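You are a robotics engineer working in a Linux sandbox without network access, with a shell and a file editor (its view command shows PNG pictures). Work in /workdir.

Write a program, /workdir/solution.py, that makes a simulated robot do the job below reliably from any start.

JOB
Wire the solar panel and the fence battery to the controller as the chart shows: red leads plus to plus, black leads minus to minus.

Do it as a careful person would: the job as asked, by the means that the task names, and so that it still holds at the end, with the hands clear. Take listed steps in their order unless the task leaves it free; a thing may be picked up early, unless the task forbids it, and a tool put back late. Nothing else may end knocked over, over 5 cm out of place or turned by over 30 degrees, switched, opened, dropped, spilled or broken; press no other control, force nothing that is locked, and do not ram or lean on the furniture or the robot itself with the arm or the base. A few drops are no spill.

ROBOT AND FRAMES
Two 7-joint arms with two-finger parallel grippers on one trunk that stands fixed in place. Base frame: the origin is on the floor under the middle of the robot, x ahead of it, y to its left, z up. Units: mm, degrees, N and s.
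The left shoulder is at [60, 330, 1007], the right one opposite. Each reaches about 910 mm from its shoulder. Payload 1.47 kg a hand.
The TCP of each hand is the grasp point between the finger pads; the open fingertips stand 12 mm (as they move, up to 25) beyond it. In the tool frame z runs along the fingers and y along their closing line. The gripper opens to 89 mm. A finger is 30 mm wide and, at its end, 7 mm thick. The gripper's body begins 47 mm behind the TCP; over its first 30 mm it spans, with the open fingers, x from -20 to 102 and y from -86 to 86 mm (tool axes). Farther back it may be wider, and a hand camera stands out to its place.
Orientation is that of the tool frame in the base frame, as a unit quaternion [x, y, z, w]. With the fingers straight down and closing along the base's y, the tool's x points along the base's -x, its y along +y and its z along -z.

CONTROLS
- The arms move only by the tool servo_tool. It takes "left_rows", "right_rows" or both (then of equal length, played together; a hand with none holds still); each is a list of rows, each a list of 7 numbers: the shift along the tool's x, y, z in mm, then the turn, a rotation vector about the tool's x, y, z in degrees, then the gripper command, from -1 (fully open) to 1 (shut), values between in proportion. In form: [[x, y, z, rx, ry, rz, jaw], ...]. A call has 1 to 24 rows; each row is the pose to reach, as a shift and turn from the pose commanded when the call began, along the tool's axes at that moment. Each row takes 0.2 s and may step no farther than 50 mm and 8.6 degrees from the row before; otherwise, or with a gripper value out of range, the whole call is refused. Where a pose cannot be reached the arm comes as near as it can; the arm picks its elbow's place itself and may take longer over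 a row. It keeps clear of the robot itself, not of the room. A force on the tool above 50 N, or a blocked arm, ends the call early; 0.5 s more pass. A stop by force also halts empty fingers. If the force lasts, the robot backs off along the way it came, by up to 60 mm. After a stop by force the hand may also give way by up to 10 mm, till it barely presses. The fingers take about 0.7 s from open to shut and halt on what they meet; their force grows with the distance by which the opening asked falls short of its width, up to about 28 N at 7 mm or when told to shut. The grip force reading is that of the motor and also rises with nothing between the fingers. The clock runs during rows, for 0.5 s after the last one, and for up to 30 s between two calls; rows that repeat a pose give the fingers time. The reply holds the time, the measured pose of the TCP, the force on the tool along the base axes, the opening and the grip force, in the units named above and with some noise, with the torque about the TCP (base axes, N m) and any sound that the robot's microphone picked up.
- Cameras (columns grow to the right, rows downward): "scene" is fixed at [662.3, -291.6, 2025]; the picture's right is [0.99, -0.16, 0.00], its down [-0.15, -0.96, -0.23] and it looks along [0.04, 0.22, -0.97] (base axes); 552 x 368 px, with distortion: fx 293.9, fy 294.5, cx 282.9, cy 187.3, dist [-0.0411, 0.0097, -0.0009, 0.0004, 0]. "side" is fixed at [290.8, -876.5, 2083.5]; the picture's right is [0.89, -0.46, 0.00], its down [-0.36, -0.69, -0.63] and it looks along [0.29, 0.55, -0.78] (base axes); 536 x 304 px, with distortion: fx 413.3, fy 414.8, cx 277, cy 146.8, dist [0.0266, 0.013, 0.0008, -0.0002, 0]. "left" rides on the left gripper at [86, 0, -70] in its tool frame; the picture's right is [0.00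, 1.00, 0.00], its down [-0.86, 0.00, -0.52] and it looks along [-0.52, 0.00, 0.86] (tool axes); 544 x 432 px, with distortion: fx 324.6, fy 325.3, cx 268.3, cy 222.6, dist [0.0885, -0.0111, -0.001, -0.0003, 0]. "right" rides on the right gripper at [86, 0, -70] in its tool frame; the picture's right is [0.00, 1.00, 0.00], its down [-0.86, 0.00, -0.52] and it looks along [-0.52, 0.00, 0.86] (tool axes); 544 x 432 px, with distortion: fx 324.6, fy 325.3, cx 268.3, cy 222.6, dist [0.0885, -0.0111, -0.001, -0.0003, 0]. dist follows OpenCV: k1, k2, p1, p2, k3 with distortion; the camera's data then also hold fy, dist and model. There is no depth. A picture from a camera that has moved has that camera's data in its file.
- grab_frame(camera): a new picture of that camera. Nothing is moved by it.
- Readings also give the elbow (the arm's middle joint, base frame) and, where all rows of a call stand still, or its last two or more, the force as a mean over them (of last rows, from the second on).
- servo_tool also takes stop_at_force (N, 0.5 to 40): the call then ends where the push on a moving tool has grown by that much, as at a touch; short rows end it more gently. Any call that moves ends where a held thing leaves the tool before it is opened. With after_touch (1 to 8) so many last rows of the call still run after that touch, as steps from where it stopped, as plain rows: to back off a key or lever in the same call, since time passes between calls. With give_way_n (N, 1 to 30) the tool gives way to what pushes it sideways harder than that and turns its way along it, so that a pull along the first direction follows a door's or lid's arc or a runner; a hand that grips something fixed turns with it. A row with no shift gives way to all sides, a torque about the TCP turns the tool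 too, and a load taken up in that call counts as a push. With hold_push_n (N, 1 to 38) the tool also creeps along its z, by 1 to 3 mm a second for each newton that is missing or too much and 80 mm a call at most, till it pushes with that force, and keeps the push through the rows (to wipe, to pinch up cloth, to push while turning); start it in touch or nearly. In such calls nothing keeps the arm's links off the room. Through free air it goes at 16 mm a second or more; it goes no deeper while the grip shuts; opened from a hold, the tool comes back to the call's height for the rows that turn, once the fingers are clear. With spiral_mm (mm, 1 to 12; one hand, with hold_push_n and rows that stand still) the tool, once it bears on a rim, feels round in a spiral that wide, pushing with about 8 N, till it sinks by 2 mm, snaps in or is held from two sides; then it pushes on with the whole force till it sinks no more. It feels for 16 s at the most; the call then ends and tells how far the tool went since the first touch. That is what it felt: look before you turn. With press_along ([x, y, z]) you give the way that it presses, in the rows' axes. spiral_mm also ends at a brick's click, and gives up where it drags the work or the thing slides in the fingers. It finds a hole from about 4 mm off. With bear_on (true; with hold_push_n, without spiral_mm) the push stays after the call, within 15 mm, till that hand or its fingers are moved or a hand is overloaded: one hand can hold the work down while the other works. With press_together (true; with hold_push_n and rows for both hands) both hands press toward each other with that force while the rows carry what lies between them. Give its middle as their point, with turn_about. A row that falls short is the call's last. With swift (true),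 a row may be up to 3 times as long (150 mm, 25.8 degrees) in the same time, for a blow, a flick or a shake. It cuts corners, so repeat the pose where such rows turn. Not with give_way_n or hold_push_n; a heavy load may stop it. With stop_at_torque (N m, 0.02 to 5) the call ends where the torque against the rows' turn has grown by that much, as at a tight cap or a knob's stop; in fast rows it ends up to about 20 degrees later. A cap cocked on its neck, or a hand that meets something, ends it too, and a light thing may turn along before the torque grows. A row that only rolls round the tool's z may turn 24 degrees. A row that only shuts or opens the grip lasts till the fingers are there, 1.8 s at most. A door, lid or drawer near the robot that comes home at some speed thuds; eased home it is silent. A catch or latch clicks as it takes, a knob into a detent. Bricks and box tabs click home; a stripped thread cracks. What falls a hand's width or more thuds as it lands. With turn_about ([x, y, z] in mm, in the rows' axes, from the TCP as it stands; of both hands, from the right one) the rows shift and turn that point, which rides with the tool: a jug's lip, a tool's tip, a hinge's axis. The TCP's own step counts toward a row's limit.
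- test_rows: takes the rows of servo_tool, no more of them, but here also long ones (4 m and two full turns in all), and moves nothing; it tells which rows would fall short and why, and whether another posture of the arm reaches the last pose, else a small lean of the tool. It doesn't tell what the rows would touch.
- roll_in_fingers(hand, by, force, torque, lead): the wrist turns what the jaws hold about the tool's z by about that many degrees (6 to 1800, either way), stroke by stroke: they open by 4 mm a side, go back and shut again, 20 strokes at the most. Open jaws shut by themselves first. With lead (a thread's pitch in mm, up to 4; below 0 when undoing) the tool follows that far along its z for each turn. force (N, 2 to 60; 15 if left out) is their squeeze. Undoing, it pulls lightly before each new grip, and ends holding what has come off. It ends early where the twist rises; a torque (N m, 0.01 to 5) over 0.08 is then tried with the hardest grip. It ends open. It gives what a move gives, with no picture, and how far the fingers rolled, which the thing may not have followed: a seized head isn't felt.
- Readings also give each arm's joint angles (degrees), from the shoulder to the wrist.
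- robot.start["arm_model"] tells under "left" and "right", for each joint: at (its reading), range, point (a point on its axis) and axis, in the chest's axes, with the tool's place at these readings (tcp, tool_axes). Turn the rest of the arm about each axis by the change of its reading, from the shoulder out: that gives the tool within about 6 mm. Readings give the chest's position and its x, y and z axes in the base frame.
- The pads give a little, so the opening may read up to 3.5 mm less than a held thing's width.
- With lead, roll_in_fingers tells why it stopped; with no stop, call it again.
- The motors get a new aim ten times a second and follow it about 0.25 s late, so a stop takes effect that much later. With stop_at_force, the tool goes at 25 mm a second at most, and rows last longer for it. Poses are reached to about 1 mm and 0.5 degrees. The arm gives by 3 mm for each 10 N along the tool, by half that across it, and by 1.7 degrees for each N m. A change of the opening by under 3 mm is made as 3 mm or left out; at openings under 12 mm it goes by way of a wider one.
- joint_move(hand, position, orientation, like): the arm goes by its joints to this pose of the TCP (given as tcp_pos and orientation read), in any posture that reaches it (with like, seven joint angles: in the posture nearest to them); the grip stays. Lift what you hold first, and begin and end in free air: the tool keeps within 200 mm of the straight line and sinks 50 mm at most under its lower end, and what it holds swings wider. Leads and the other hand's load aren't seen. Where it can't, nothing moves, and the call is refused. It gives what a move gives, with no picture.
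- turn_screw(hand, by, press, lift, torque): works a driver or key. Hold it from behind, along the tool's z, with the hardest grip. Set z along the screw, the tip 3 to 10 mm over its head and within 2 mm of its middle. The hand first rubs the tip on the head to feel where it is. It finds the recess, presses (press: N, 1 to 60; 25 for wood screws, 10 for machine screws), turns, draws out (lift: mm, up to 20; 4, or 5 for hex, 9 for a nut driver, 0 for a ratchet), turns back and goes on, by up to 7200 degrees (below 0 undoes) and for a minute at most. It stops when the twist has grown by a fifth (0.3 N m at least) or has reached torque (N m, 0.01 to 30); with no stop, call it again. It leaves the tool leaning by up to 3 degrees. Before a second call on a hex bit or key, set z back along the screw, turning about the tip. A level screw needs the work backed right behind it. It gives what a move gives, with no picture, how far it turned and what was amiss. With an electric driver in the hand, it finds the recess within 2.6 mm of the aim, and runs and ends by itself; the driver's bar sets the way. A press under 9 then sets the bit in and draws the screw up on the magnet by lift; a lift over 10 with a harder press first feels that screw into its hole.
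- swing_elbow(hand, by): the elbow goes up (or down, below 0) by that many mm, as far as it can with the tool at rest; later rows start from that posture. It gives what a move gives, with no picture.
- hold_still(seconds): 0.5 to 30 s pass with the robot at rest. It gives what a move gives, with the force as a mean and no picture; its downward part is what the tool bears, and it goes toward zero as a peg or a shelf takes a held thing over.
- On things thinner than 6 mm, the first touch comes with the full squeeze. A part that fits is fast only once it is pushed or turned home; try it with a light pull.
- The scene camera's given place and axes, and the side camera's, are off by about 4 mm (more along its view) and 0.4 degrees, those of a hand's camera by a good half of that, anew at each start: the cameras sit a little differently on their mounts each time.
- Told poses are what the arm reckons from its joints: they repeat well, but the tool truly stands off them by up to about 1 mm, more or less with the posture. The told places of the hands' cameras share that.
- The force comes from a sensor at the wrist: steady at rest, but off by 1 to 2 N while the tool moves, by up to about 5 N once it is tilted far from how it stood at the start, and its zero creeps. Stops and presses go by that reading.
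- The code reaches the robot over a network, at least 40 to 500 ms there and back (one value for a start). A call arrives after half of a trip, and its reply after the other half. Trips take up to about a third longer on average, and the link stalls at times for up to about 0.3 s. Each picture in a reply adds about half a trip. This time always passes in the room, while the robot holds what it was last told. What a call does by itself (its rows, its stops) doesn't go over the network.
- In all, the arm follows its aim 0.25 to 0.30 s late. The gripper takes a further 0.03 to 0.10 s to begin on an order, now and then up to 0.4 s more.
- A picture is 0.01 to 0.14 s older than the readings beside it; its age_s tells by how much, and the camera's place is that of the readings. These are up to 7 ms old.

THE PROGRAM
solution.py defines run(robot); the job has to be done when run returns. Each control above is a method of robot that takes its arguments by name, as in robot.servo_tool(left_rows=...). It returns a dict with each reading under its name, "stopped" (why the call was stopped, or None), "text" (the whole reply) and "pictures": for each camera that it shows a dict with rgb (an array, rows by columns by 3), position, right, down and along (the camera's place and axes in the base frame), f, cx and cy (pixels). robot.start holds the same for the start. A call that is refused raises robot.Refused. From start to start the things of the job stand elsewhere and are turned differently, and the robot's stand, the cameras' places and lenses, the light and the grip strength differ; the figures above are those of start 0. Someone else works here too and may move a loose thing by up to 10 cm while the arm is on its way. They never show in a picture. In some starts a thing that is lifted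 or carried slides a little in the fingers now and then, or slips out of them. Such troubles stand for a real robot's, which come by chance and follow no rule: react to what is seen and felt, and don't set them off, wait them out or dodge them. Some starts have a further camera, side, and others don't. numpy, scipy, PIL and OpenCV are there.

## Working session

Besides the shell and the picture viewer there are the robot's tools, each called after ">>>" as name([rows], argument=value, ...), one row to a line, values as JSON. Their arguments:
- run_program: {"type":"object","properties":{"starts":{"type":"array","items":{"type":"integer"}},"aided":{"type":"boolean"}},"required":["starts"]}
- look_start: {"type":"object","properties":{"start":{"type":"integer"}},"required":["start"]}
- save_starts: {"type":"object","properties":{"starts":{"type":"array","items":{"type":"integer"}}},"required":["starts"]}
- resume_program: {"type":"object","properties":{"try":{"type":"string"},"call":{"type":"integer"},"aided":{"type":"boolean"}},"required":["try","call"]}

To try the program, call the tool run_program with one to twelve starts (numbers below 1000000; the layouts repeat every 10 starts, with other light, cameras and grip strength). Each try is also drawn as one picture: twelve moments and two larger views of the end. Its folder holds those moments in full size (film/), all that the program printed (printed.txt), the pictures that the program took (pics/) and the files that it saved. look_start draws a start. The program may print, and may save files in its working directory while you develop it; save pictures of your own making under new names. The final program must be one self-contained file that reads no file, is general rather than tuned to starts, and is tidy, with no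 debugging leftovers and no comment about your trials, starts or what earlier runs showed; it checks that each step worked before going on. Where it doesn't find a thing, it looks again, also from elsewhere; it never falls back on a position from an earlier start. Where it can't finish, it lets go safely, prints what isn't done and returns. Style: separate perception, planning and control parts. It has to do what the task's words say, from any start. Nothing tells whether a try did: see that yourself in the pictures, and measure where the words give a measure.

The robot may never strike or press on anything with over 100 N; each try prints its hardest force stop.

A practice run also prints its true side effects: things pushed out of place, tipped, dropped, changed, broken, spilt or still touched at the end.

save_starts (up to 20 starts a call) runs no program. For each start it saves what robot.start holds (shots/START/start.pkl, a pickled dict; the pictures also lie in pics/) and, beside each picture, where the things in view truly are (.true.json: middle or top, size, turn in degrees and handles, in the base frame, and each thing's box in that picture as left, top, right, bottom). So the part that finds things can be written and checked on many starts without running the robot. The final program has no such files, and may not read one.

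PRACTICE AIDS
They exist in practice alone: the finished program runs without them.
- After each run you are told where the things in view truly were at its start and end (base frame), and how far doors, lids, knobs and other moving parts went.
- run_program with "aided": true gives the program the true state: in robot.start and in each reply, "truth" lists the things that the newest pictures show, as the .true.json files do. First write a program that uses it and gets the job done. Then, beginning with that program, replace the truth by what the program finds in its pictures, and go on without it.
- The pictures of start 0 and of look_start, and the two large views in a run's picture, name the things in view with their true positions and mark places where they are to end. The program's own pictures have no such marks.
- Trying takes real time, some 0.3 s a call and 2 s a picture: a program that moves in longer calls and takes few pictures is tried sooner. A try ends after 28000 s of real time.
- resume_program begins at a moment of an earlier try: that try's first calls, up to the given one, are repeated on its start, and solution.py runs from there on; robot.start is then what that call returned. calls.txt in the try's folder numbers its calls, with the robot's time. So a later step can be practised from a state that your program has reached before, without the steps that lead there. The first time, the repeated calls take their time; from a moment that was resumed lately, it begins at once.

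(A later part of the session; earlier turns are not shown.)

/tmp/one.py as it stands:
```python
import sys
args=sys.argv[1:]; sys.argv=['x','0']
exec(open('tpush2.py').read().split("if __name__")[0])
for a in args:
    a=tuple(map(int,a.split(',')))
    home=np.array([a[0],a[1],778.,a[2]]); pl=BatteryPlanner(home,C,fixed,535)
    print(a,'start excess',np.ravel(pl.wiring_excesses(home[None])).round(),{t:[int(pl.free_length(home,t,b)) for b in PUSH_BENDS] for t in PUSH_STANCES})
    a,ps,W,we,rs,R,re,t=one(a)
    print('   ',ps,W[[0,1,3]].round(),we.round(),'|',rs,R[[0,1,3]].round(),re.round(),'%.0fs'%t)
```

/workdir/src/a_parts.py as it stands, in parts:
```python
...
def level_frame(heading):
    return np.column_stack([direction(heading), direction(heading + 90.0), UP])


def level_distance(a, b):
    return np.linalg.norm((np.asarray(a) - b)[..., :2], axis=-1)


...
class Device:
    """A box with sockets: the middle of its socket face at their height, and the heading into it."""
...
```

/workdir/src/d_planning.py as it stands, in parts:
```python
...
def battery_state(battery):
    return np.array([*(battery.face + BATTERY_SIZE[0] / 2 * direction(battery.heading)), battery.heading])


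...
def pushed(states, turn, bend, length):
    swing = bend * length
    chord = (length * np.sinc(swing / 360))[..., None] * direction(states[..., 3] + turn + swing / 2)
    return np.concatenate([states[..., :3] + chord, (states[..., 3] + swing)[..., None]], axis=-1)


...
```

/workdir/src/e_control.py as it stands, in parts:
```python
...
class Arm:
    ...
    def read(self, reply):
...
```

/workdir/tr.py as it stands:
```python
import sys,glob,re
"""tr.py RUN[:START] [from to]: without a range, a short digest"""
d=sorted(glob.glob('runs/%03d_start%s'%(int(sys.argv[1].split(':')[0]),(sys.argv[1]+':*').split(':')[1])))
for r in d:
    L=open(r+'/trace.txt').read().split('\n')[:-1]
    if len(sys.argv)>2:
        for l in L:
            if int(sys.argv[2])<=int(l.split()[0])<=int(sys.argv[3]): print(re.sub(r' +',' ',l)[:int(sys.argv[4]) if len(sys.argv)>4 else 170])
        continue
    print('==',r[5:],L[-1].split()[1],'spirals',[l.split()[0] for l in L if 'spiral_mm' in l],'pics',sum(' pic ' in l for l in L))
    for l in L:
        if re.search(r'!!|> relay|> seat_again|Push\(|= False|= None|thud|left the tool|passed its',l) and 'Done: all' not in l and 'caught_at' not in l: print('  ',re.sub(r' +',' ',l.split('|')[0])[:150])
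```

>>> run_program(starts=[160,162,164,165,170,175], aided=true)

```text
start 160: the program ran to its end; ended at 939 s after 463 calls; force stops 0; side effects: none; picture: runs/038_start160/film.png
truly, at the start (base frame, mm): red lead middle [551.0, 420.0, 743.0]; red plug middle [646.0, 479.0, 747.0], turned -73.0 degrees; red plug middle [662.0, 427.0, 747.0], turned -73.0 degrees; black lead middle [586.0, 305.0, 743.0]; black plug middle [670.0, 377.0, 747.0], turned -63.0 degrees; black plug middle [695.0, 329.0, 747.0], turned -63.0 degrees; red lead middle [568.0, -335.0, 743.0]; red plug middle [676.0, -307.0, 747.0], turned -89.0 degrees; red plug middle [677.0, -361.0, 747.0], turned -89.0 degrees; black lead middle [718.0, -381.0, 743.0]; black plug middle [784.0, -286.0, 747.0], turned -69.0 degrees; black plug middle [803.0, -336.0, 747.0], turned -69.0 degrees; fence battery middle [653.0, -105.0, 793.0], turned -68.0 degrees
truly, at the end (base frame, mm): red lead middle [583.0, 192.0, 764.0]; red plug middle [686.0, 266.0, 778.0], turned -90.0 degrees; red plug middle [687.0, 115.0, 778.0], turned -90.0 degrees; black lead middle [591.0, 149.0, 771.0]; black plug middle [687.0, 70.0, 778.0], turned -91.0 degrees; black plug middle [686.0, 220.0, 778.0], turned 90.0 degrees; red lead middle [575.0, -102.0, 757.0]; red plug middle [687.0, 10.0, 778.0], turned -89.0 degrees; red plug middle [628.0, -204.0, 778.0], turned -59.0 degrees; black lead middle [613.0, -153.0, 775.0]; black plug middle [686.0, -35.0, 778.0], turned -89.0 degrees; black plug middle [652.0, -242.0, 778.0], turned -60.0 degrees; fence battery middle [692.0, -191.0, 793.0], turned -58.0 degrees
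PRELUDE goal [ 668. -166.   28.] [Push(270 0.00 100), Push(90 0.15 40)]
PRELUDE end at call 59 [678, -167, 793]/27
BATTERY home [ 680. -166.   27.] end [ 693. -191.   32.] d 28 turn 5
Done: all eight plugs are seated.
TRUTH r[686, 266, 778]/0~91 r[687, 115, 778]/0 b[687, 70, 778]/-1~91 b[686, 220, 778]/-180 r[687, 10, 778]/1 r[628, -204, 778]/31 b[686, -35, 778]/1~91 b[652, -242, 778]/30 BAT[692, -191, 793]/32
time 938.5 calls 463

start 162: the program ran to its end; ended at 1163 s after 498 calls; force stops 0; side effects: none; picture: runs/038_start162/film.png
truly, at the start (base frame, mm): red lead middle [598.0, 600.0, 743.0]; red plug middle [708.0, 582.0, 747.0], turned -113.0 degrees; red plug middle [687.0, 532.0, 747.0], turned -113.0 degrees; black lead middle [576.0, 284.0, 743.0]; black plug middle [648.0, 369.0, 747.0], turned -54.0 degrees; black plug middle [679.0, 325.0, 747.0], turned -54.0 degrees; red lead middle [788.0, -142.0, 743.0]; red plug middle [890.0, -188.0, 747.0], turned -128.0 degrees; red plug middle [855.0, -229.0, 747.0], turned -128.0 degrees; black lead middle [694.0, -511.0, 743.0]; black plug middle [764.0, -425.0, 747.0], turned -53.0 degrees; black plug middle [797.0, -468.0, 747.0], turned -53.0 degrees; fence battery middle [624.0, -88.0, 793.0], turned -70.0 degrees
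truly, at the end (base frame, mm): red lead middle [584.0, 190.0, 761.0]; red plug middle [687.0, 266.0, 778.0], turned -90.0 degrees; red plug middle [687.0, 114.0, 778.0], turned -90.0 degrees; black lead middle [585.0, 145.0, 759.0]; black plug middle [687.0, 220.0, 778.0], turned -90.0 degrees; black plug middle [686.0, 70.0, 778.0], turned -90.0 degrees; red lead middle [559.0, -61.0, 769.0]; red plug middle [584.0, -164.0, 778.0], turned -91.0 degrees; red plug middle [686.0, 10.0, 778.0], turned -89.0 degrees; black lead middle [558.0, -104.0, 773.0]; black plug middle [584.0, -210.0, 778.0], turned -90.0 degrees; black plug middle [687.0, -35.0, 778.0], turned -90.0 degrees; fence battery middle [645.0, -187.0, 793.0], turned -90.0 degrees
PRELUDE goal [ 612. -176.   -8.] [Push(90 -0.15 50), Push(270 -0.15 140)]
PRELUDE end at call 62 [618, -171, 793]/-6
Setback at the battery's plus socket: the hand met something
BATTERY home [ 619. -170.   -6.] end [ 646. -187.    0.] d 32 turn 6
Done: all eight plugs are seated.
TRUTH r[687, 266, 778]/0 r[687, 114, 778]/0 b[687, 220, 778]/0 b[686, 70, 778]/0~91 r[584, -164, 778]/-1 r[686, 10, 778]/1 b[584, -210, 778]/0 b[687, -35, 778]/0 BAT[645, -187, 793]/0
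time 1162.5 calls 498

start 164: the program ran to its end; ended at 832 s after 433 calls; force stops 0; side effects: none; picture: runs/038_start164/film.png
truly, at the start (base frame, mm): red lead middle [716.0, 513.0, 743.0]; red plug middle [821.0, 549.0, 747.0], turned -85.0 degrees; red plug middle [825.0, 495.0, 747.0], turned -85.0 degrees; black lead middle [545.0, 313.0, 743.0]; black plug middle [643.0, 365.0, 747.0], turned -76.0 degrees; black plug middle [656.0, 312.0, 747.0], turned -76.0 degrees; red lead middle [605.0, -337.0, 743.0]; red plug middle [708.0, -294.0, 747.0], turned -81.0 degrees; red plug middle [716.0, -347.0, 747.0], turned -81.0 degrees; black lead middle [567.0, -494.0, 743.0]; black plug middle [648.0, -418.0, 747.0], turned -61.0 degrees; black plug middle [674.0, -466.0, 747.0], turned -61.0 degrees; fence battery middle [618.0, -66.0, 793.0], turned -54.0 degrees
truly, at the end (base frame, mm): red lead middle [584.0, 190.0, 761.0]; red plug middle [686.0, 265.0, 778.0], turned -90.0 degrees; red plug middle [687.0, 115.0, 778.0], turned -90.0 degrees; black lead middle [584.0, 145.0, 759.0]; black plug middle [686.0, 220.0, 778.0], turned -90.0 degrees; black plug middle [686.0, 70.0, 778.0], turned -90.0 degrees; red lead middle [577.0, -97.0, 767.0]; red plug middle [612.0, -193.0, 778.0], turned -65.0 degrees; red plug middle [687.0, 10.0, 778.0], turned -89.0 degrees; black lead middle [578.0, -136.0, 775.0]; black plug middle [631.0, -233.0, 778.0], turned -66.0 degrees; black plug middle [686.0, -35.0, 778.0], turned -90.0 degrees; fence battery middle [676.0, -187.0, 793.0], turned -65.0 degrees
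PRELUDE goal [ 674. -181.   24.] [Push(270 -0.30 40), Push(270 0.00 90)]
PRELUDE end at call 80 [662, -156, 793]/24
BATTERY home [ 664. -156.   24.] end [ 678. -186.   25.] d 34 turn 1
Done: all eight plugs are seated.
TRUTH r[686, 265, 778]/0 r[687, 115, 778]/0 b[686, 220, 778]/0 b[686, 70, 778]/0~91 r[612, -193, 778]/25 r[687, 10, 778]/1 b[631, -233, 778]/24 b[686, -35, 778]/0 BAT[676, -187, 793]/25
time 832.0 calls 433

start 165: the program ran to its end; ended at 1090 s after 494 calls; force stops 0; side effects: none; picture: runs/038_start165/film.png
truly, at the start (base frame, mm): red lead middle [758.0, 412.0, 743.0]; red plug middle [842.0, 485.0, 747.0], turned -63.0 degrees; red plug middle [867.0, 437.0, 747.0], turned -63.0 degrees; black lead middle [578.0, 452.0, 743.0]; black plug middle [689.0, 451.0, 747.0], turned -104.0 degrees; black plug middle [675.0, 399.0, 747.0], turned -104.0 degrees; red lead middle [559.0, -270.0, 743.0]; red plug middle [669.0, -285.0, 747.0], turned -111.0 degrees; red plug middle [649.0, -335.0, 747.0], turned -111.0 degrees; black lead middle [662.0, -422.0, 743.0]; black plug middle [772.0, -434.0, 747.0], turned -110.0 degrees; black plug middle [753.0, -485.0, 747.0], turned -110.0 degrees
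truly, at the end (base frame, mm): red lead middle [584.0, 191.0, 761.0]; red plug middle [687.0, 266.0, 778.0], turned -90.0 degrees; red plug middle [686.0, 115.0, 778.0], turned -90.0 degrees; black lead middle [584.0, 145.0, 759.0]; black plug middle [686.0, 220.0, 778.0], turned -90.0 degrees; black plug middle [686.0, 70.0, 778.0], turned -90.0 degrees; red lead middle [559.0, -44.0, 765.0]; red plug middle [583.0, -130.0, 778.0], turned -91.0 degrees; red plug middle [687.0, 10.0, 778.0], turned -89.0 degrees; black lead middle [558.0, -83.0, 770.0]; black plug middle [583.0, -175.0, 778.0], turned -91.0 degrees; black plug middle [687.0, -34.0, 778.0], turned -90.0 degrees; fence battery middle [644.0, -152.0, 793.0], turned -90.0 degrees
PRELUDE goal [ 612. -130.  -13.] [Push(180 0.45 40), Push(90 -0.45 10)]
PRELUDE end at call 40 [613, -137, 793]/-9
BATTERY home [ 615. -138.   -9.] end [ 646. -153.    0.] d 34 turn 9
Done: all eight plugs are seated.
TRUTH r[687, 266, 778]/0 r[686, 115, 778]/0 b[686, 220, 778]/0 b[686, 70, 778]/0 r[583, -130, 778]/-1 r[687, 10, 778]/1 b[583, -175, 778]/-1 b[687, -34, 778]/0~91 BAT[644, -152, 793]/0
time 1089.7 calls 494

start 170: the program ran to its end; ended at 963 s after 494 calls; force stops 0; side effects: none; picture: runs/038_start170/film.png
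truly, at the start (base frame, mm): red lead middle [551.0, 420.0, 743.0]; red plug middle [646.0, 479.0, 747.0], turned -73.0 degrees; red plug middle [662.0, 427.0, 747.0], turned -73.0 degrees; black lead middle [586.0, 305.0, 743.0]; black plug middle [670.0, 377.0, 747.0], turned -63.0 degrees; black plug middle [695.0, 329.0, 747.0], turned -63.0 degrees; red lead middle [568.0, -335.0, 743.0]; red plug middle [676.0, -307.0, 747.0], turned -89.0 degrees; red plug middle [677.0, -361.0, 747.0], turned -89.0 degrees; black lead middle [718.0, -381.0, 743.0]; black plug middle [784.0, -286.0, 747.0], turned -69.0 degrees; black plug middle [803.0, -336.0, 747.0], turned -69.0 degrees
truly, at the end (base frame, mm): red lead middle [583.0, 193.0, 764.0]; red plug middle [686.0, 266.0, 778.0], turned -90.0 degrees; red plug middle [686.0, 115.0, 778.0], turned -90.0 degrees; black lead middle [592.0, 149.0, 771.0]; black plug middle [687.0, 70.0, 778.0], turned -90.0 degrees; black plug middle [687.0, 220.0, 778.0], turned -30.0 degrees; red lead middle [540.0, -41.0, 766.0]; red plug middle [546.0, -102.0, 778.0], turned -62.0 degrees; red plug middle [687.0, 10.0, 778.0], turned -89.0 degrees; black lead middle [554.0, -64.0, 779.0]; black plug middle [685.0, -33.0, 778.0], turned -93.0 degrees; black plug middle [568.0, -140.0, 778.0], turned -64.0 degrees; fence battery middle [611.0, -93.0, 793.0], turned -62.0 degrees
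PRELUDE goal [639. -71.   5.] [Push(90 -0.15 60), Push(270 -0.30 20)]
PRELUDE end at call 59 [642, -68, 793]/9
BATTERY home [644. -69.   9.] end [612. -92.  28.] d 39 turn 19
Done: all eight plugs are seated.
TRUTH r[686, 266, 778]/0 r[686, 115, 778]/0~91 b[687, 70, 778]/0 b[687, 220, 778]/60~91 r[546, -102, 778]/28 r[687, 10, 778]/1 b[685, -33, 778]/-3 b[568, -140, 778]/26 BAT[611, -93, 793]/28
time 962.8 calls 494

start 175: the program ran to its end; ended at 2020 s after 1029 calls; force stops 0; side effects: sk red1 lead a on the floor; sk red1 lead b on the floor; picture: runs/038_start175/film.png
truly, at the start (base frame, mm): red lead middle [758.0, 412.0, 743.0]; red plug middle [842.0, 485.0, 747.0], turned -63.0 degrees; red plug middle [867.0, 437.0, 747.0], turned -63.0 degrees; black lead middle [578.0, 452.0, 743.0]; black plug middle [689.0, 451.0, 747.0], turned -104.0 degrees; black plug middle [675.0, 399.0, 747.0], turned -104.0 degrees; red lead middle [559.0, -270.0, 743.0]; red plug middle [669.0, -285.0, 747.0], turned -111.0 degrees; red plug middle [649.0, -335.0, 747.0], turned -111.0 degrees; black lead middle [662.0, -422.0, 743.0]; black plug middle [772.0, -434.0, 747.0], turned -110.0 degrees; black plug middle [753.0, -485.0, 747.0], turned -110.0 degrees; fence battery middle [647.0, -150.0, 793.0], turned -116.0 degrees
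truly, at the end (base frame, mm): red lead middle [584.0, 190.0, 761.0]; red plug middle [686.0, 266.0, 778.0], turned -90.0 degrees; red plug middle [686.0, 114.0, 778.0], turned -90.0 degrees; black lead middle [584.0, 145.0, 759.0]; black plug middle [686.0, 221.0, 778.0], turned -90.0 degrees; black plug middle [687.0, 70.0, 778.0], turned -90.0 degrees; red lead middle [492.0, 110.0, 10.0]; red plug middle [399.0, 171.0, 11.0], turned -149.0 degrees; black lead middle [560.0, -102.0, 770.0]; black plug middle [589.0, -204.0, 778.0], turned -89.0 degrees; black plug middle [687.0, -35.0, 778.0], turned -90.0 degrees; fence battery middle [649.0, -180.0, 793.0], turned -88.0 degrees
PRELUDE goal [ 610. -110.  -17.] [Push(180 0.00 50), Push(90 0.45 20)]
PRELUDE end at call 64 [615, -118, 793]/-20
Setback at the controller's battery plus socket: the hand met something
Setback at the controller's battery plus socket: the red lead cannot be reached
Setback at the controller's battery plus socket: the red lead cannot be reached
Setback at the controller's battery plus socket: the red lead cannot be reached
Setback at the controller's battery plus socket: the red lead cannot be reached
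Setback at the controller's battery plus socket: the red lead cannot be reached
Setback at the controller's battery plus socket: the red lead cannot be reached
Setback at the controller's battery plus socket: the red lead cannot be reached
Setback at the controller's battery plus socket: the red lead cannot be reached
Setback at the controller's battery plus socket: the red lead cannot be reached
Setback at the controller's battery plus socket: the red lead cannot be reached
Setback at the controller's battery plus socket: the red lead cannot be reached
too many setbacks
TRUTH r[686, 266, 778]/0 r[686, 114, 778]/0 b[686, 221, 778]/0 b[687, 70, 778]/0~91 r[405, 138, 7]/-7 r[399, 171, 11]/-59~82 b[589, -204, 778]/1 b[687, -35, 778]/0~91 BAT[649, -180, 793]/2
time 2020.0 calls 1029
```

```bash
cd /workdir && python tr.py 038 | cut -c1-200 | grep -v "cannot be reached" | head -70; grep -n "met something" runs/038_start175/trace.txt; python tr.py 038:175 85 150 260
```

```text
== 038_start160 938s spirals [] pics 55
    20 34s !! PRELUDE goal [ 668. -166. 28.] [Push(270 0.00 100), Push(90 0.15 40)]
    59 103s !! PRELUDE end at call 59 [678, -167, 793]/27
    80 131s pushes_aside = [Push(270 0.15 30)] 
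    230 448s > seat_again the battery's minus socket
    463 938s !! BATTERY home [ 680. -166. 27.] end [ 693. -191. 32.] d 28 turn 5
== 038_start162 1162s spirals [] pics 66
    23 44s !! PRELUDE goal [ 612. -176. -8.] [Push(90 -0.15 50), Push(270 -0.15 140)]
    62 124s !! PRELUDE end at call 62 [618, -171, 793]/-6
    83 159s pushes_aside = [Push(270 0.45 20), Push(0 -0.30 30)] 
    109 215s pushes_aside = [Push(0 -0.15 30)] 
    122 253s . [ 567.2 -181.9 785.3] f [-5.2 -0.7 2.6] w 75.6 stopped in row 2 (right hand): the held thing left the tool;
    190 426s !! Setback at the battery's plus socket: the hand met something
    203 446s > seat_again the controller's battery plus socket
    498 1162s !! BATTERY home [ 619. -170. -6.] end [ 646. -187. 0.] d 32 turn 6
== 038_start164 832s spirals [] pics 59
    24 40s !! PRELUDE goal [ 674. -181. 24.] [Push(270 -0.30 40), Push(270 0.00 90)]
    80 129s !! PRELUDE end at call 80 [662, -156, 793]/24
    101 157s pushes_aside = [Push(270 0.00 40)] 
    433 832s !! BATTERY home [ 664. -156. 24.] end [ 678. -186. 25.] d 34 turn 1
== 038_start165 1090s spirals [] pics 63
    24 42s !! PRELUDE goal [ 612. -130. -13.] [Push(180 0.45 40), Push(90 -0.45 10)]
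    40 72s !! PRELUDE end at call 40 [613, -137, 793]/-9
    61 105s pushes_aside = [Push(270 0.00 50), Push(0 0.30 30)] 
    66 115s > relay red L(P([ 649.1 -335.5 747.9] -22 s1.16) P([ 668.5 -285.7 747.9] -22 s1.16) s2.08)
    82 174s pushes_aside = [Push(270 0.00 50), Push(0 0.30 30)] 
    103 216s pushes_aside = [Push(0 0.15 40)] 
    116 250s . [ 574. -185.2 787.4] f [0.1 0.1 0. ] w 80.1 stopped in row 2 (right hand): the held thing left the tool;
    167 364s > seat_again the controller's battery plus socket
    313 728s pushes_back = [Push(90 0.15 30)] 
    494 1090s !! BATTERY home [ 615. -138. -9.] end [ 646. -153. 0.] d 34 turn 9
== 038_start170 963s spirals [] pics 58
    20 35s !! PRELUDE goal [639. -71. 5.] [Push(90 -0.15 60), Push(270 -0.30 20)]
    59 101s !! PRELUDE end at call 59 [642, -68, 793]/9
    80 131s pushes_aside = [Push(270 0.00 70), Push(270 0.30 70)] 
    107 178s pushes_aside = [Push(270 0.00 20), Push(270 0.45 50)] 
    129 215s pushes_aside = [Push(270 0.45 50)] 
    314 620s pushes_back = [Push(90 0.00 130)] 
    494 963s !! BATTERY home [644. -69. 9.] end [612. -92. 28.] d 39 turn 19
== 038_start175 2020s spirals [] pics 170
    26 46s !! PRELUDE goal [ 610. -110. -17.] [Push(180 0.00 50), Push(90 0.45 20)]
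    64 114s !! PRELUDE end at call 64 [615, -118, 793]/-20
    87 147s pushes_aside = [Push(90 0.45 70), Push(270 0.00 180)] 
    94 161s > relay red L(P([ 667.6 -284.8 749.2] -22 s1.17) P([ 648.4 -334.6 749.2] -22 s1.14) s2.07)
    112 226s pushes_aside = [Push(90 0.45 70), Push(270 0.00 180)] 
    119 237s > relay red L(P([ 689.6 -301. 749.2] 41 s1.10) P([ 689.4 -372.6 749.2] 16 s1.07) s1.96)
    136 296s pushes_aside = [Push(90 0.45 70), Push(270 0.00 180)] 
    143 308s > relay red L(P([ 728. -433. 749.2] -3 s1.08) P([ 706.8 -413.4 749.2] -14 s0.89) s1.89)
    160 368s pushes_aside = [Push(90 0.45 70), Push(270 0.00 180)] 
    167 379s > relay red L(P([ 731.8 -449.2 749.2] -10 s1.01) P([ 694.6 -426.4 749.2] 164 s0.58) s1.46)
    186 446s pushes_aside = [Push(90 0.45 70), Push(270 0.00 180)] 
    215 495s pushes_aside = [Push(90 0.45 10), Push(270 0.00 160)] 
    246 546s pushes_aside = [Push(90 0.45 30), Push(270 -0.15 180)] 
    291 666s !! Setback at the controller's battery plus socket: the hand met something
    295 672s . [ 625.1 10. 1002.4] f [0.8 1.8 0.6] w 26.0 heard: thud, thud, thud
    300 679s pushes_aside = [Push(270 -0.15 110), Push(270 0.00 80)] 
    336 749s pushes_aside = [Push(270 0.00 80)] 
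    403 870s > relay red L(P([1006.8 -177. 749.2] 10 s0.64) s0.46)
    403 870s takeable_handle = None 
    431 919s > relay red L(P([1035. -24.2 749.2] 23 s0.67) s0.45)
    431 919s takeable_handle = None 
    458 967s > relay red L(P([1006.8 -177. 749.2] 10 s0.62) s0.45)
    458 967s takeable_handle = None 
    485 1012s > relay red L(P([1044.4 -18.4 749.2] 26 s0.68) s0.50)
    485 1012s takeable_handle = None 
    511 1057s > relay red L(P([1006. -177.4 749.2] 10 s0.62) s0.47)
    511 1057s takeable_handle = None 
    538 1103s > relay red L(P([1006.8 -177. 749.2] 10 s0.64) s0.46)
    538 1103s takeable_handle = None 
    565 1150s > relay red L(P([1006.8 -177.8 749.2] 8 s0.62) s0.47)
226: 291   666s !! Setback at the controller's battery plus socket: the hand met something
 86 147s elbow by -68 left 1 q [ -27 62 99 137 -110 112 125] [462.7 -60.3 928. ]
 87 147s pic 18 find_battery H([463. -60. 928.] -20 58) q [ -27 62 99 137 -110 112 125]
 87 147s tracked_battery = battery([ 570. -100.9 780.2] -20.1) | r[842, 485, 747]/27 r[867, 437, 747]/27 b[689, 451, 747]/-14 b[675, 399, 747]/-14 r[669, -285, 747]/-21 r[649, -335, 747]/-21 b[772, -434, 747]/-20 b[753, -485, 747]/-20 BAT[615, -118, 793]/-20
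 87 147s pushes_aside = [Push(90 0.45 70), Push(270 0.00 180)] 
 89 152s elbow by 66 left 5 q [ -75 66 115 147 -103 82 92] [ 508.3 -204.4 971.9]
 91 156s elbow by 83 left 2 q [-98 60 115 133 -76 62 47] [ 554.2 -349.1 1015.9]
 92 156s pic 19 find_leads H([ 554. -349. 1016.] -0 33) q [-98 60 115 133 -76 62 47]
 94 161s pic 20 find_leads H([ 694. -350. 1017.] 0 33) q [-71 56 95 105 -77 59 41]
 94 161s find_leads = {red:L(P([ 667.6 -284.8 749.2] -22 s1.17) P([ 648.4 -334.6 749.2] -22 s1.14) s2.07), black:L(P([ 751. -481.8 749.2] -20 s0.73) P([ 769.8 -432. 749.2] -20 s0.72) s1.35)} | r[842, 485, 747]/27 r[867, 437, 747]/27 b[689, 451, 747]/-14 b[675,
 94 161s > relay red L(P([ 667.6 -284.8 749.2] -22 s1.17) P([ 648.4 -334.6 749.2] -22 s1.14) s2.07)
 94 161s caught_at = None 
 94 161s takeable_handle = [Handle([ 542. -225. 744.] hang 230 cord), G(H([ 530. -222. 772.] -15 48) 26)] 
 94 161s > take G(H([ 530. -222. 772.] -15 48) 26) 742.2
 96 168s elbow by -37 left 3 q [ -78 60 100 130 -100 61 73] [ 611.3 -285.5 954.8]
 98 170s elbow by -40 left -12 q [ -71 60 99 148 -116 76 105] [ 530.4 -222.4 891.5]
 100 179s . [ 529.6 -222. 767.9] f [0.7 2.1 0.8] w 25.6 stopped in row 13 (right hand): the force on the tool change
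 101 180s . [ 529.8 -221.8 769. ] f [0.5 2.2 0.4] w 25.6 
 102 181s . [ 529.8 -221.9 769. ] f [0.6 2.2 0.7] w 3.2 
 102 181s take = -2.6 
 102 181s laying_poses = [H([ 735. -398. 1008.] 24 48), H([ 700. -398. 974.] 24 48), H([ 608. -398. 905.] 24 48), H([ 539. -398. 778.] 24 48)] 
 105 217s . [ 539.5 -399.4 779.2] f [1.5 1.9 0.3] w 23.2 
 108 221s elbow by 151 left 5 q [-109 60 82 143 -88 14 14] [ 539.7 -399.7 892.6]
 111 226s elbow by -93 left -6 q [ -27 61 98 137 -109 111 126] [458.7 -60. 927.3]
 112 226s pic 21 find_battery H([459. -60. 927.] -20 58) q [ -27 61 98 137 -109 111 126]
 112 226s tracked_battery = battery([ 570. -100.7 780.2] -20.0) | r[842, 485, 747]/27 r[867, 437, 747]/27 b[689, 451, 747]/-14 b[675, 399, 747]/-14 r[690, -373, 748]/15~84 r[691, -301, 747]/41 b[772, -434, 747]/-20 b[753, -485, 747]/-20 BAT[615, -118, 793]/-20
 112 226s pushes_aside = [Push(90 0.45 70), Push(270 0.00 180)] 
 114 230s elbow by 58 left 0 q [ -75 66 116 147 -102 81 92] [ 506. -204.4 972.5]
 116 233s elbow by 79 left 1 q [-98 60 115 133 -75 61 46] [ 554.4 -348.8 1016.3]
 117 233s pic 22 find_leads H([ 554. -349. 1016.] -0 33) q [-98 60 115 133 -75 61 46]
 119 237s pic 23 find_leads H([ 694. -349. 1017.] -0 33) q [-70 56 95 104 -77 59 41]
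 119 237s find_leads = {red:L(P([ 689.6 -301. 749.2] 41 s1.10) P([ 689.4 -372.6 749.2] 16 s1.07) s1.96), black:L(P([ 751.4 -482. 749.2] -22 s0.74) P([ 769.4 -431.8 749.2] -20 s0.71) s1.32)} | r[842, 485, 747]/27 r[867, 437, 747]/27 b[689, 451, 747]/-14 b[675, 
 119 237s > relay red L(P([ 689.6 -301. 749.2] 41 s1.10) P([ 689.4 -372.6 749.2] 16 s1.07) s1.96)
 119 237s caught_at = None 
 119 237s takeable_handle = [Handle([ 557. -431. 744.] hang 226 cord), G(H([ 558. -431. 772.] -8 20) 26)] 
 119 237s > take G(H([ 558. -431. 772.] -8 20) 26) 742.2
 123 251s . [ 558.8 -431.1 768.9] f [0.1 0.9 0.5] w 25.6 stopped in row 13 (right hand): the force on the tool change
 124 252s . [ 558.7 -430.8 769.9] f [ 0.2 1.2 -0.3] w 25.6 
 125 253s . [ 558.7 -430.9 769.9] f [ 0.4 1.2 -0.4] w 3.6 
 125 253s take = -2.5 
 125 253s laying_poses = [H([ 747. -398. 1005.] -45 20), H([ 713. -398. 971.] -45 20), H([ 622. -398. 903.] -45 20), H([ 554. -398. 779.] -45 20)] 
 128 285s . [ 553.9 -396.7 779. ] f [ 0.1 0.7 -0.1] w 23.6 
 131 289s elbow by -69 left 1 q [-83 60 97 126 -81 77 91] [ 554.4 -397.4 892.1]
 133 292s elbow by -58 left -2 q [-64 62 105 141 -97 92 113] [ 507.2 -228.2 909.9]
 135 296s elbow by -61 left -7 q [ -27 60 98 137 -109 112 126] [458.8 -60.9 928.3]
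 136 296s pic 24 find_battery H([459. -61. 928.] -20 58) q [ -27 60 98 137 -109 112 126]
 136 296s tracked_battery = battery([ 570. -101. 780.2] -20.2) | r[842, 485, 747]/27 r[867, 437, 747]/27 b[689, 451, 747]/-14 b[675, 399, 747]/-14 r[706, -413, 752]/-12~92 r[729, -434, 747]/-1 b[774, -435, 747]/-19 b[753, -485, 747]/-20 BAT[615, -118, 793]/-20
 136 296s pushes_aside = [Push(90 0.45 70), Push(270 0.00 180)] 
 138 300s elbow by 61 left 1 q [ -75 66 116 147 -102 81 92] [ 506.6 -205.1 972.4]
 140 303s elbow by 80 left -0 q [-98 60 115 133 -75 61 46] [ 554.4 -348.4 1016.9]
 141 303s pic 25 find_leads H([ 554. -348. 1017.] 0 33) q [-98 60 115 133 -75 61 46]
 143 308s pic 26 find_leads H([ 694. -349. 1015.] 0 33) q [-70 56 94 104 -76 59 40]
 143 308s find_leads = {red:L(P([ 728. -433. 749.2] -3 s1.08) P([ 706.8 -413.4 749.2] -14 s0.89) s1.89), black:L(P([ 751.2 -482. 749.2] -22 s0.73) P([ 771.4 -432.2 749.2] -22 s0.67) s1.27)} | r[842, 485, 747]/27 r[867, 437, 747]/27 b[689, 451, 747]/-14 b[675, 
 143 308s > relay red L(P([ 728. -433. 749.2] -3 s1.08) P([ 706.8 -413.4 749.2] -14 s0.89) s1.89)
 143 308s caught_at = None 
 143 308s takeable_handle = [Handle([ 545. -394. 744.] hang 226 cord), G(H([ 546. -395. 772.] -70 20) 26)] 
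 143 308s > take G(H([ 546. -395. 772.] -70 20) 26) 742.2
 145 314s elbow by -45 left 1 q [-74 57 98 116 -84 78 82] [ 620.1 -372. 954.7]
 148 324s . [ 546.5 -394.2 768.9] f [-0.3 0.6 0.1] w 26.0 stopped in row 13 (right hand): the force on the tool change
 149 326s . [ 545.5 -395.3 769.4] f [-0.3 0.6 -0.3] w 26.0 
 150 327s . [ 545.5 -395.4 769.9] f [-0.4 0.9 -0.3] w 3.6 
 150 327s take = -2.5 
 150 327s laying_poses = [H([ 746. -400. 1005.] -59 20), H([ 712. -400. 971.] -59 20), H([ 621. -400. 903.] -59 20), H([ 553. -400. 779.] -59 20)] 
```

```bash
cd /workdir && cat > t15.py <<'P'
import re,glob,sys
for f in 'a_parts d_planning'.split(): exec(open('src/%s.py'%f).read())
rows=[]
for d in sorted(glob.glob('runs/0*_start*')):
    if int(d[5:8])<int(sys.argv[1]): continue
    try: L=open(d+'/trace.txt').read().split('\n')
    except: continue
    last=None; plan=None
    for l in L:
        m=re.search(r'tracked_battery = battery\(\[(.*?)\] (\S+)\)',l)
        if m:
            s=battery_state(Device('battery',np.array(m[1].split(),float),float(m[2])))
            if plan is not None and (level_distance(s,last)>4 or abs(s[3]-last[3])>2):
                e=pushed(last,np.float64(plan[0]),np.float64(plan[1]),np.float64(plan[2])); loc=(s[:3]-e[:3])@level_frame(e[3]+plan[0])
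                rows.append((plan,d[5:],last[[0,1,3]].round(),round(e[3]-last[3]),round(s[3]-last[3]),loc[:2].round()))
            last=s; plan=None
        m=re.search(r'pushes_\w+ = \[Push\((\d+) (\S+) (\d+)\)',l)
        if m: plan=(int(m[1]),float(m[2]),int(m[3]))
for r in sorted(rows,key=lambda r:r[0]): print(*r)
P
python t15.py 33; python /tmp/one.py 615,-118,-20
```

```text
(0, -0.45, 40) 035_start135 [ 650. -151.  -26.] -18 -15 [-13.   3.]
(0, -0.45, 40) 037_start205 [ 649. -151.  -26.] -18 -16 [-3.  2.]
(0, -0.3, 40) 036_start145 [ 648. -151.  -26.] -12 -11 [0. 1.]
(0, -0.15, 30) 038_start162 [ 615. -189.    3.] -4 -3 [2. 2.]
(0, 0.0, 20) 035_start135 [ 674. -163.  -41.] 0 1 [4. 2.]
(0, 0.15, 40) 038_start165 [ 606. -183.   -8.] 6 6 [2. 2.]
(0, 0.45, 10) 037_start205 [ 682. -171.  -41.] 4 5 [-1. -0.]
(90, -0.45, 20) 036_start140 [ 655. -104.   22.] -9 -6 [-3.  1.]
(90, -0.15, 40) 038_start175 [ 651. -181.    8.] -6 -6 [-11.  -2.]
(90, -0.15, 50) 037_start200 [ 655. -104.   22.] -8 -8 [ 2. -2.]
(90, 0.0, 20) 038_start175 [ 650. -152.    2.] 0 -1 [-4. -2.]
(90, 0.0, 130) 038_start170 [ 671. -203.   29.] 0 -1 [-4. -2.]
(90, 0.15, 30) 038_start165 [ 647. -185.   -2.] 4 3 [2. 1.]
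(90, 0.15, 90) 036_start142 [ 667. -197.   21.] 13 12 [-3. -1.]
(90, 0.15, 90) 037_start202 [ 666. -196.   21.] 14 13 [1. 1.]
(90, 0.15, 100) 035_start132 [ 672. -206.   20.] 15 15 [-5.  0.]
(90, 0.15, 120) 034_start112 [ 685. -218.   18.] 18 18 [-3. -0.]
(90, 0.3, 80) 035_start130 [ 688. -206.   18.] 24 21 [-4. -2.]
(90, 0.3, 80) 036_start140 [ 687. -212.   18.] 24 21 [-4. -1.]
(90, 0.3, 80) 037_start200 [ 678. -203.   15.] 24 21 [-3. -2.]
(90, 0.3, 100) 034_start112 [ 659. -201.    5.] 30 30 [-3.  1.]
(90, 0.3, 100) 036_start152 [ 651. -201.    5.] 30 29 [-2. -1.]
(90, 0.3, 110) 034_start112 [ 665. -209.    3.] 33 33 [-3.  1.]
(90, 0.3, 140) 036_start144 [ 687. -219.   12.] 42 39 [-4. -1.]
(90, 0.3, 140) 036_start154 [ 684. -214.   12.] 42 38 [-5. -3.]
(90, 0.3, 140) 037_start204 [ 685. -217.   12.] 42 39 [-1. -3.]
(90, 0.3, 150) 034_start114 [ 689. -223.   10.] 45 45 [ 0. -1.]
(90, 0.3, 150) 035_start134 [ 685. -223.   10.] 45 42 [-2. -5.]
(90, 0.45, 10) 038_start175 [629. -52.   6.] 4 3 [ 2. -0.]
(90, 0.45, 10) 038_start175 [ 651. -185.    6.] 4 2 [-6. -1.]
(90, 0.45, 30) 038_start175 [627. -40.   9.] 14 12 [ 1. -3.]
(90, 0.45, 70) 038_start175 [ 616. -118.  -20.] 32 26 [-4. -7.]
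(270, -0.3, 20) 035_start130 [ 653. -105.   23.] -6 -5 [-4.  1.]
(270, -0.3, 110) 034_start112 [ 626. -111.   36.] -33 -32 [-5.  2.]
(270, -0.15, 110) 038_start175 [622.  -9.  20.] -16 -15 [-6. -1.]
(270, -0.15, 120) 034_start112 [626. -88.  21.] -18 -18 [-3.  2.]
(270, -0.15, 120) 034_start112 [ 628. -110.   36.] -18 -17 [1. 1.]
(270, -0.15, 120) 036_start152 [626. -88.  21.] -18 -16 [-4.  0.]
(270, -0.15, 170) 034_start114 [620. -66.  36.] -26 -26 [2. 2.]
(270, -0.15, 170) 035_start134 [618. -66.  36.] -26 -26 [3. 1.]
(270, -0.15, 170) 036_start144 [619. -66.  36.] -26 -24 [-1.  3.]
(270, -0.15, 170) 036_start154 [618. -65.  36.] -26 -24 [-6.  0.]
(270, -0.15, 170) 037_start204 [620. -64.  36.] -26 -24 [-2.  0.]
(270, 0.0, 20) 038_start170 [ 654. -137.    9.] 0 1 [-5. -1.]
(270, 0.0, 40) 038_start164 [ 664. -156.   24.] 0 1 [-6.  1.]
(270, 0.0, 50) 038_start165 [ 615. -138.   -9.] 0 1 [-4. -2.]
(270, 0.0, 50) 038_start175 [ 651. -136.    1.] 0 0 [-5. -1.]
(270, 0.0, 70) 038_start170 [644. -69.   9.] 0 0 [-1.  0.]
(270, 0.0, 80) 038_start175 [ 644. -110.    5.] 0 1 [-5. -0.]
(270, 0.0, 90) 035_start130 [ 660. -119.   17.] 0 0 [2. 1.]
(270, 0.0, 120) 035_start132 [626. -88.  20.] 0 0 [6. 1.]
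(270, 0.0, 120) 036_start142 [628. -88.  20.] 0 1 [-4.  0.]
(270, 0.0, 120) 037_start202 [626. -88.  20.] 0 1 [-5.  0.]
(270, 0.0, 130) 036_start140 [648. -88.  17.] 0 2 [-1.  2.]
(270, 0.0, 160) 037_start200 [641. -54.  14.] 0 1 [-7. -0.]
(270, 0.15, 30) 038_start160 [ 680. -166.   27.] 4 5 [-2.  0.]
(270, 0.45, 20) 038_start162 [ 619. -170.   -6.] 9 9 [-2. -4.]
(270, 0.45, 50) 038_start170 [ 656. -152.   10.] 22 19 [ 2. -5.]
(615, -118, -20) start excess [  72.   39. -102.  -32.] {0.0: [0, 10, 0, 10, 0, 10, 0], 90.0: [20, 180, 10, 180, 10, 110, 10], 180.0: [0, 0, 0, 0, 0, 0, 20], 270.0: [0, 0, 0, 0, 0, 0, 0]}
    [(90, 0.45, 70), (270, 0.0, 170)] [ 654. -216.   12.] [-30.  -9. -24. -28.] | [(90, 0.0, 50), (90, -0.45, 30)] [ 642. -137.   -2.] [ -13.   -9.  -10. -137.] 4s
```

```bash
cd /workdir && python tr.py 038:162 165 205 250; python tr.py 038:175 283 297 250
```

```text
 165 379s . [667.8 11.2 800.2] f [ 1.2 3.3 -3.2] w 14.0 
 166 381s . [667.8 11.3 800.2] f [ 2.2 3.1 -2.3] w 14.0 
 167 382s . [667.8 11. 800.1] f [ 2.3 2.7 -2. ] w 14.0 
 168 384s . [667.8 11.1 800.2] f [ 2.6 2. -1.8] w 14.0 
 168 384s holds_against_pull = True 
 169 386s . [668.1 11. 800.3] f [ 1.7 2.5 -0.6] w 14.0 
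 169 386s plug_in = True 
 170 387s . [667.3 10.6 799.9] f [-0.1 0.3 -0.3] w 23.9 
 175 396s elbow by -70 left -13 q [ -82 64 108 161 -127 71 100] [ 479.2 -187.6 926. ]
 176 396s pic 29 find_battery H([ 479. -188. 926.] 0 58) q [ -82 64 108 161 -127 71 100]
 176 396s tracked_battery = battery([ 597.1 -187.2 778.4] 0.1) | r[708, 582, 747]/-23 r[687, 532, 747]/-23 b[648, 369, 747]/36 b[679, 325, 747]/36 r[672, 10, 747]/-30 r[686, 10, 778]/0~91 b[764, -425, 747]/37 b[797, -468, 747]/37 BAT[644, -187, 793]/
 176 396s pushes_aside = [] 
 176 396s > connect the battery's plus socket 1
 178 399s pic 30 find_leads H([ 543. -199. 1016.] 0 33) q [-72 63 116 130 -84 77 68]
 178 399s find_leads = {red:L(P([671. 7.5 747.4] -28 s0.94) s1.81), black:L(P([ 763.8 -423.9 747.4] 36 s0.95) P([ 795.8 -466.9 747.4] 37 s0.94) s1.34)} | r[708, 582, 747]/-23 r[687, 532, 747]/-23 b[648, 369, 747]/36 b[679, 325, 747]/36 r[672, 10, 747
 181 407s . [628.2 6.1 887.2] f [ 0. 0.3 -0.6] w 88.7 
 182 407s pic 31 hover H([628. 6. 887.] 2 33) q [ -23 65 82 101 -100 71 82]
 182 407s plug_near = P([671.8 11.5 747.4] -28 s0.98) | r[708, 582, 747]/-23 r[687, 532, 747]/-23 b[648, 369, 747]/36 b[679, 325, 747]/36 r[672, 10, 747]/-30 r[686, 10, 778]/0~91 b[764, -425, 747]/37 b[797, -468, 747]/37 BAT[644, -187, 793]/0
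 182 407s > take G(H([658. 19. 770.] -28 20) 36) 740.4
 183 409s . [628.2 5.9 891. ] f [-0.1 0.4 -0.4] w 35.6 
 186 420s . [658.7 18.7 768.5] f [-0.1 0.1 0.3] w 35.6 stopped in row 13 (right hand): the force on the tool change
 187 421s . [658.4 18.5 769.5] f [-0.2 0. -0.4] w 35.6 
 188 423s . [657.3 19.2 769.2] f [-1.7 2.3 -0.5] w 14.0 
 188 423s take = -1.3 
 189 424s carrying_poses = [H([651. 22. 780.] -29 20), H([ 521. -165. 813.] 0 42)] 
 190 426s . [648.9 23.4 789.1] f [-2.4 -1.5 -6.7] w 14.0 stopped in row 2 (right hand): the force on the tool changed
 190 426s !! Setback at the battery's plus socket: the hand met something
 190 426s > recover
 190 426s release_pose = H([604. 53. 770.] -28 25) 
 192 431s . [604.7 53.6 770.1] f [-0.1 0. -0.4] w 25.9 
 193 432s > check_sockets -1
 194 434s . [605. 53.9 890.7] f [ 0.1 0.3 -0.5] w 88.7 
 196 436s pic 32 check_sockets H([612. 10. 896.] 0 48) q [ -23 56 78 112 -112 68 99]
 196 436s find_socket = S([699.4 11.1 778.4] 0.2) 
 196 436s plug_gap = 0.5 
 200 444s elbow by -70 left -15 q [ -82 64 108 161 -126 71 101] [ 479.1 -187.3 927.1]
 201 444s pic 33 find_battery H([ 479. -187. 927.] -0 58) q [ -82 64 108 161 -126 71 101]
 201 444s tracked_battery = battery([ 597.1 -186.8 778.4] 0.3) | r[708, 582, 747]/-23 r[687, 532, 747]/-23 b[648, 369, 747]/36 b[679, 325, 747]/36 r[686, -6, 747]/-61 r[686, 11, 778]/-1 b[764, -425, 747]/37 b[797, -468, 747]/37 BAT[644, -187, 793]/0
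 201 444s pushes_aside = [] 
 201 444s > connect the battery's plus socket 2
 203 446s pic 34 find_leads H([ 543. -198. 1015.] 0 33) q [-72 63 116 130 -84 77 68]
 203 446s find_leads = {red:L(P([685.2 -6.5 747.4] -62 s1.17) s1.72), black:L(P([ 795.8 -466.5 747.4] 37 s0.91) P([ 763.4 -423.5 747.4] 38 s0.90) s1.28)} | r[708, 582, 747]/-23 r[687, 532, 747]/-23 b[648, 369, 747]/36 b[679, 325, 747]/36 r[686, -6, 7
 203 446s > seat_again the controller's battery plus socket
 286 617s . [ 715.8 -438.6 769. ] f [0.7 0.7 2.8] w 35.6 
 287 618s . [ 715.7 -439.5 769.5] f [ 0.1 -0.5 4.1] w 14.0 
 287 618s take = -3.4 
 288 620s carrying_poses = [H([ 704. -438. 778.] -0 30), H([ 586. -408. 1007.] 35 30), H([ 586. -199. 1007.] 35 30), H([505. 150. 835.] 15 30), H([626. 10. 815.] 1 42)] 
 291 666s . [625.2 10.9 874.9] f [1. 1.8 1.7] w 14.0 stopped in row 9 (right hand): the force on the tool changed
 291 666s !! Setback at the controller's battery plus socket: the hand met something
 291 666s > recover
 291 666s release_pose = H([625. 11. 772.] 0 42) 
 292 668s . [625.2 11. 874.9] f [0.9 1.9 1.3] w 14.0 stopped in row 1 (right hand): the force on the tool changed
 293 669s . [625.6 10.6 874.8] f [0.9 2. 0.9] w 26.0 
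 294 670s > check_sockets -1
 295 672s . [ 625.1 10. 1002.4] f [0.8 1.8 0.6] w 26.0 heard: thud, thud, thud
```

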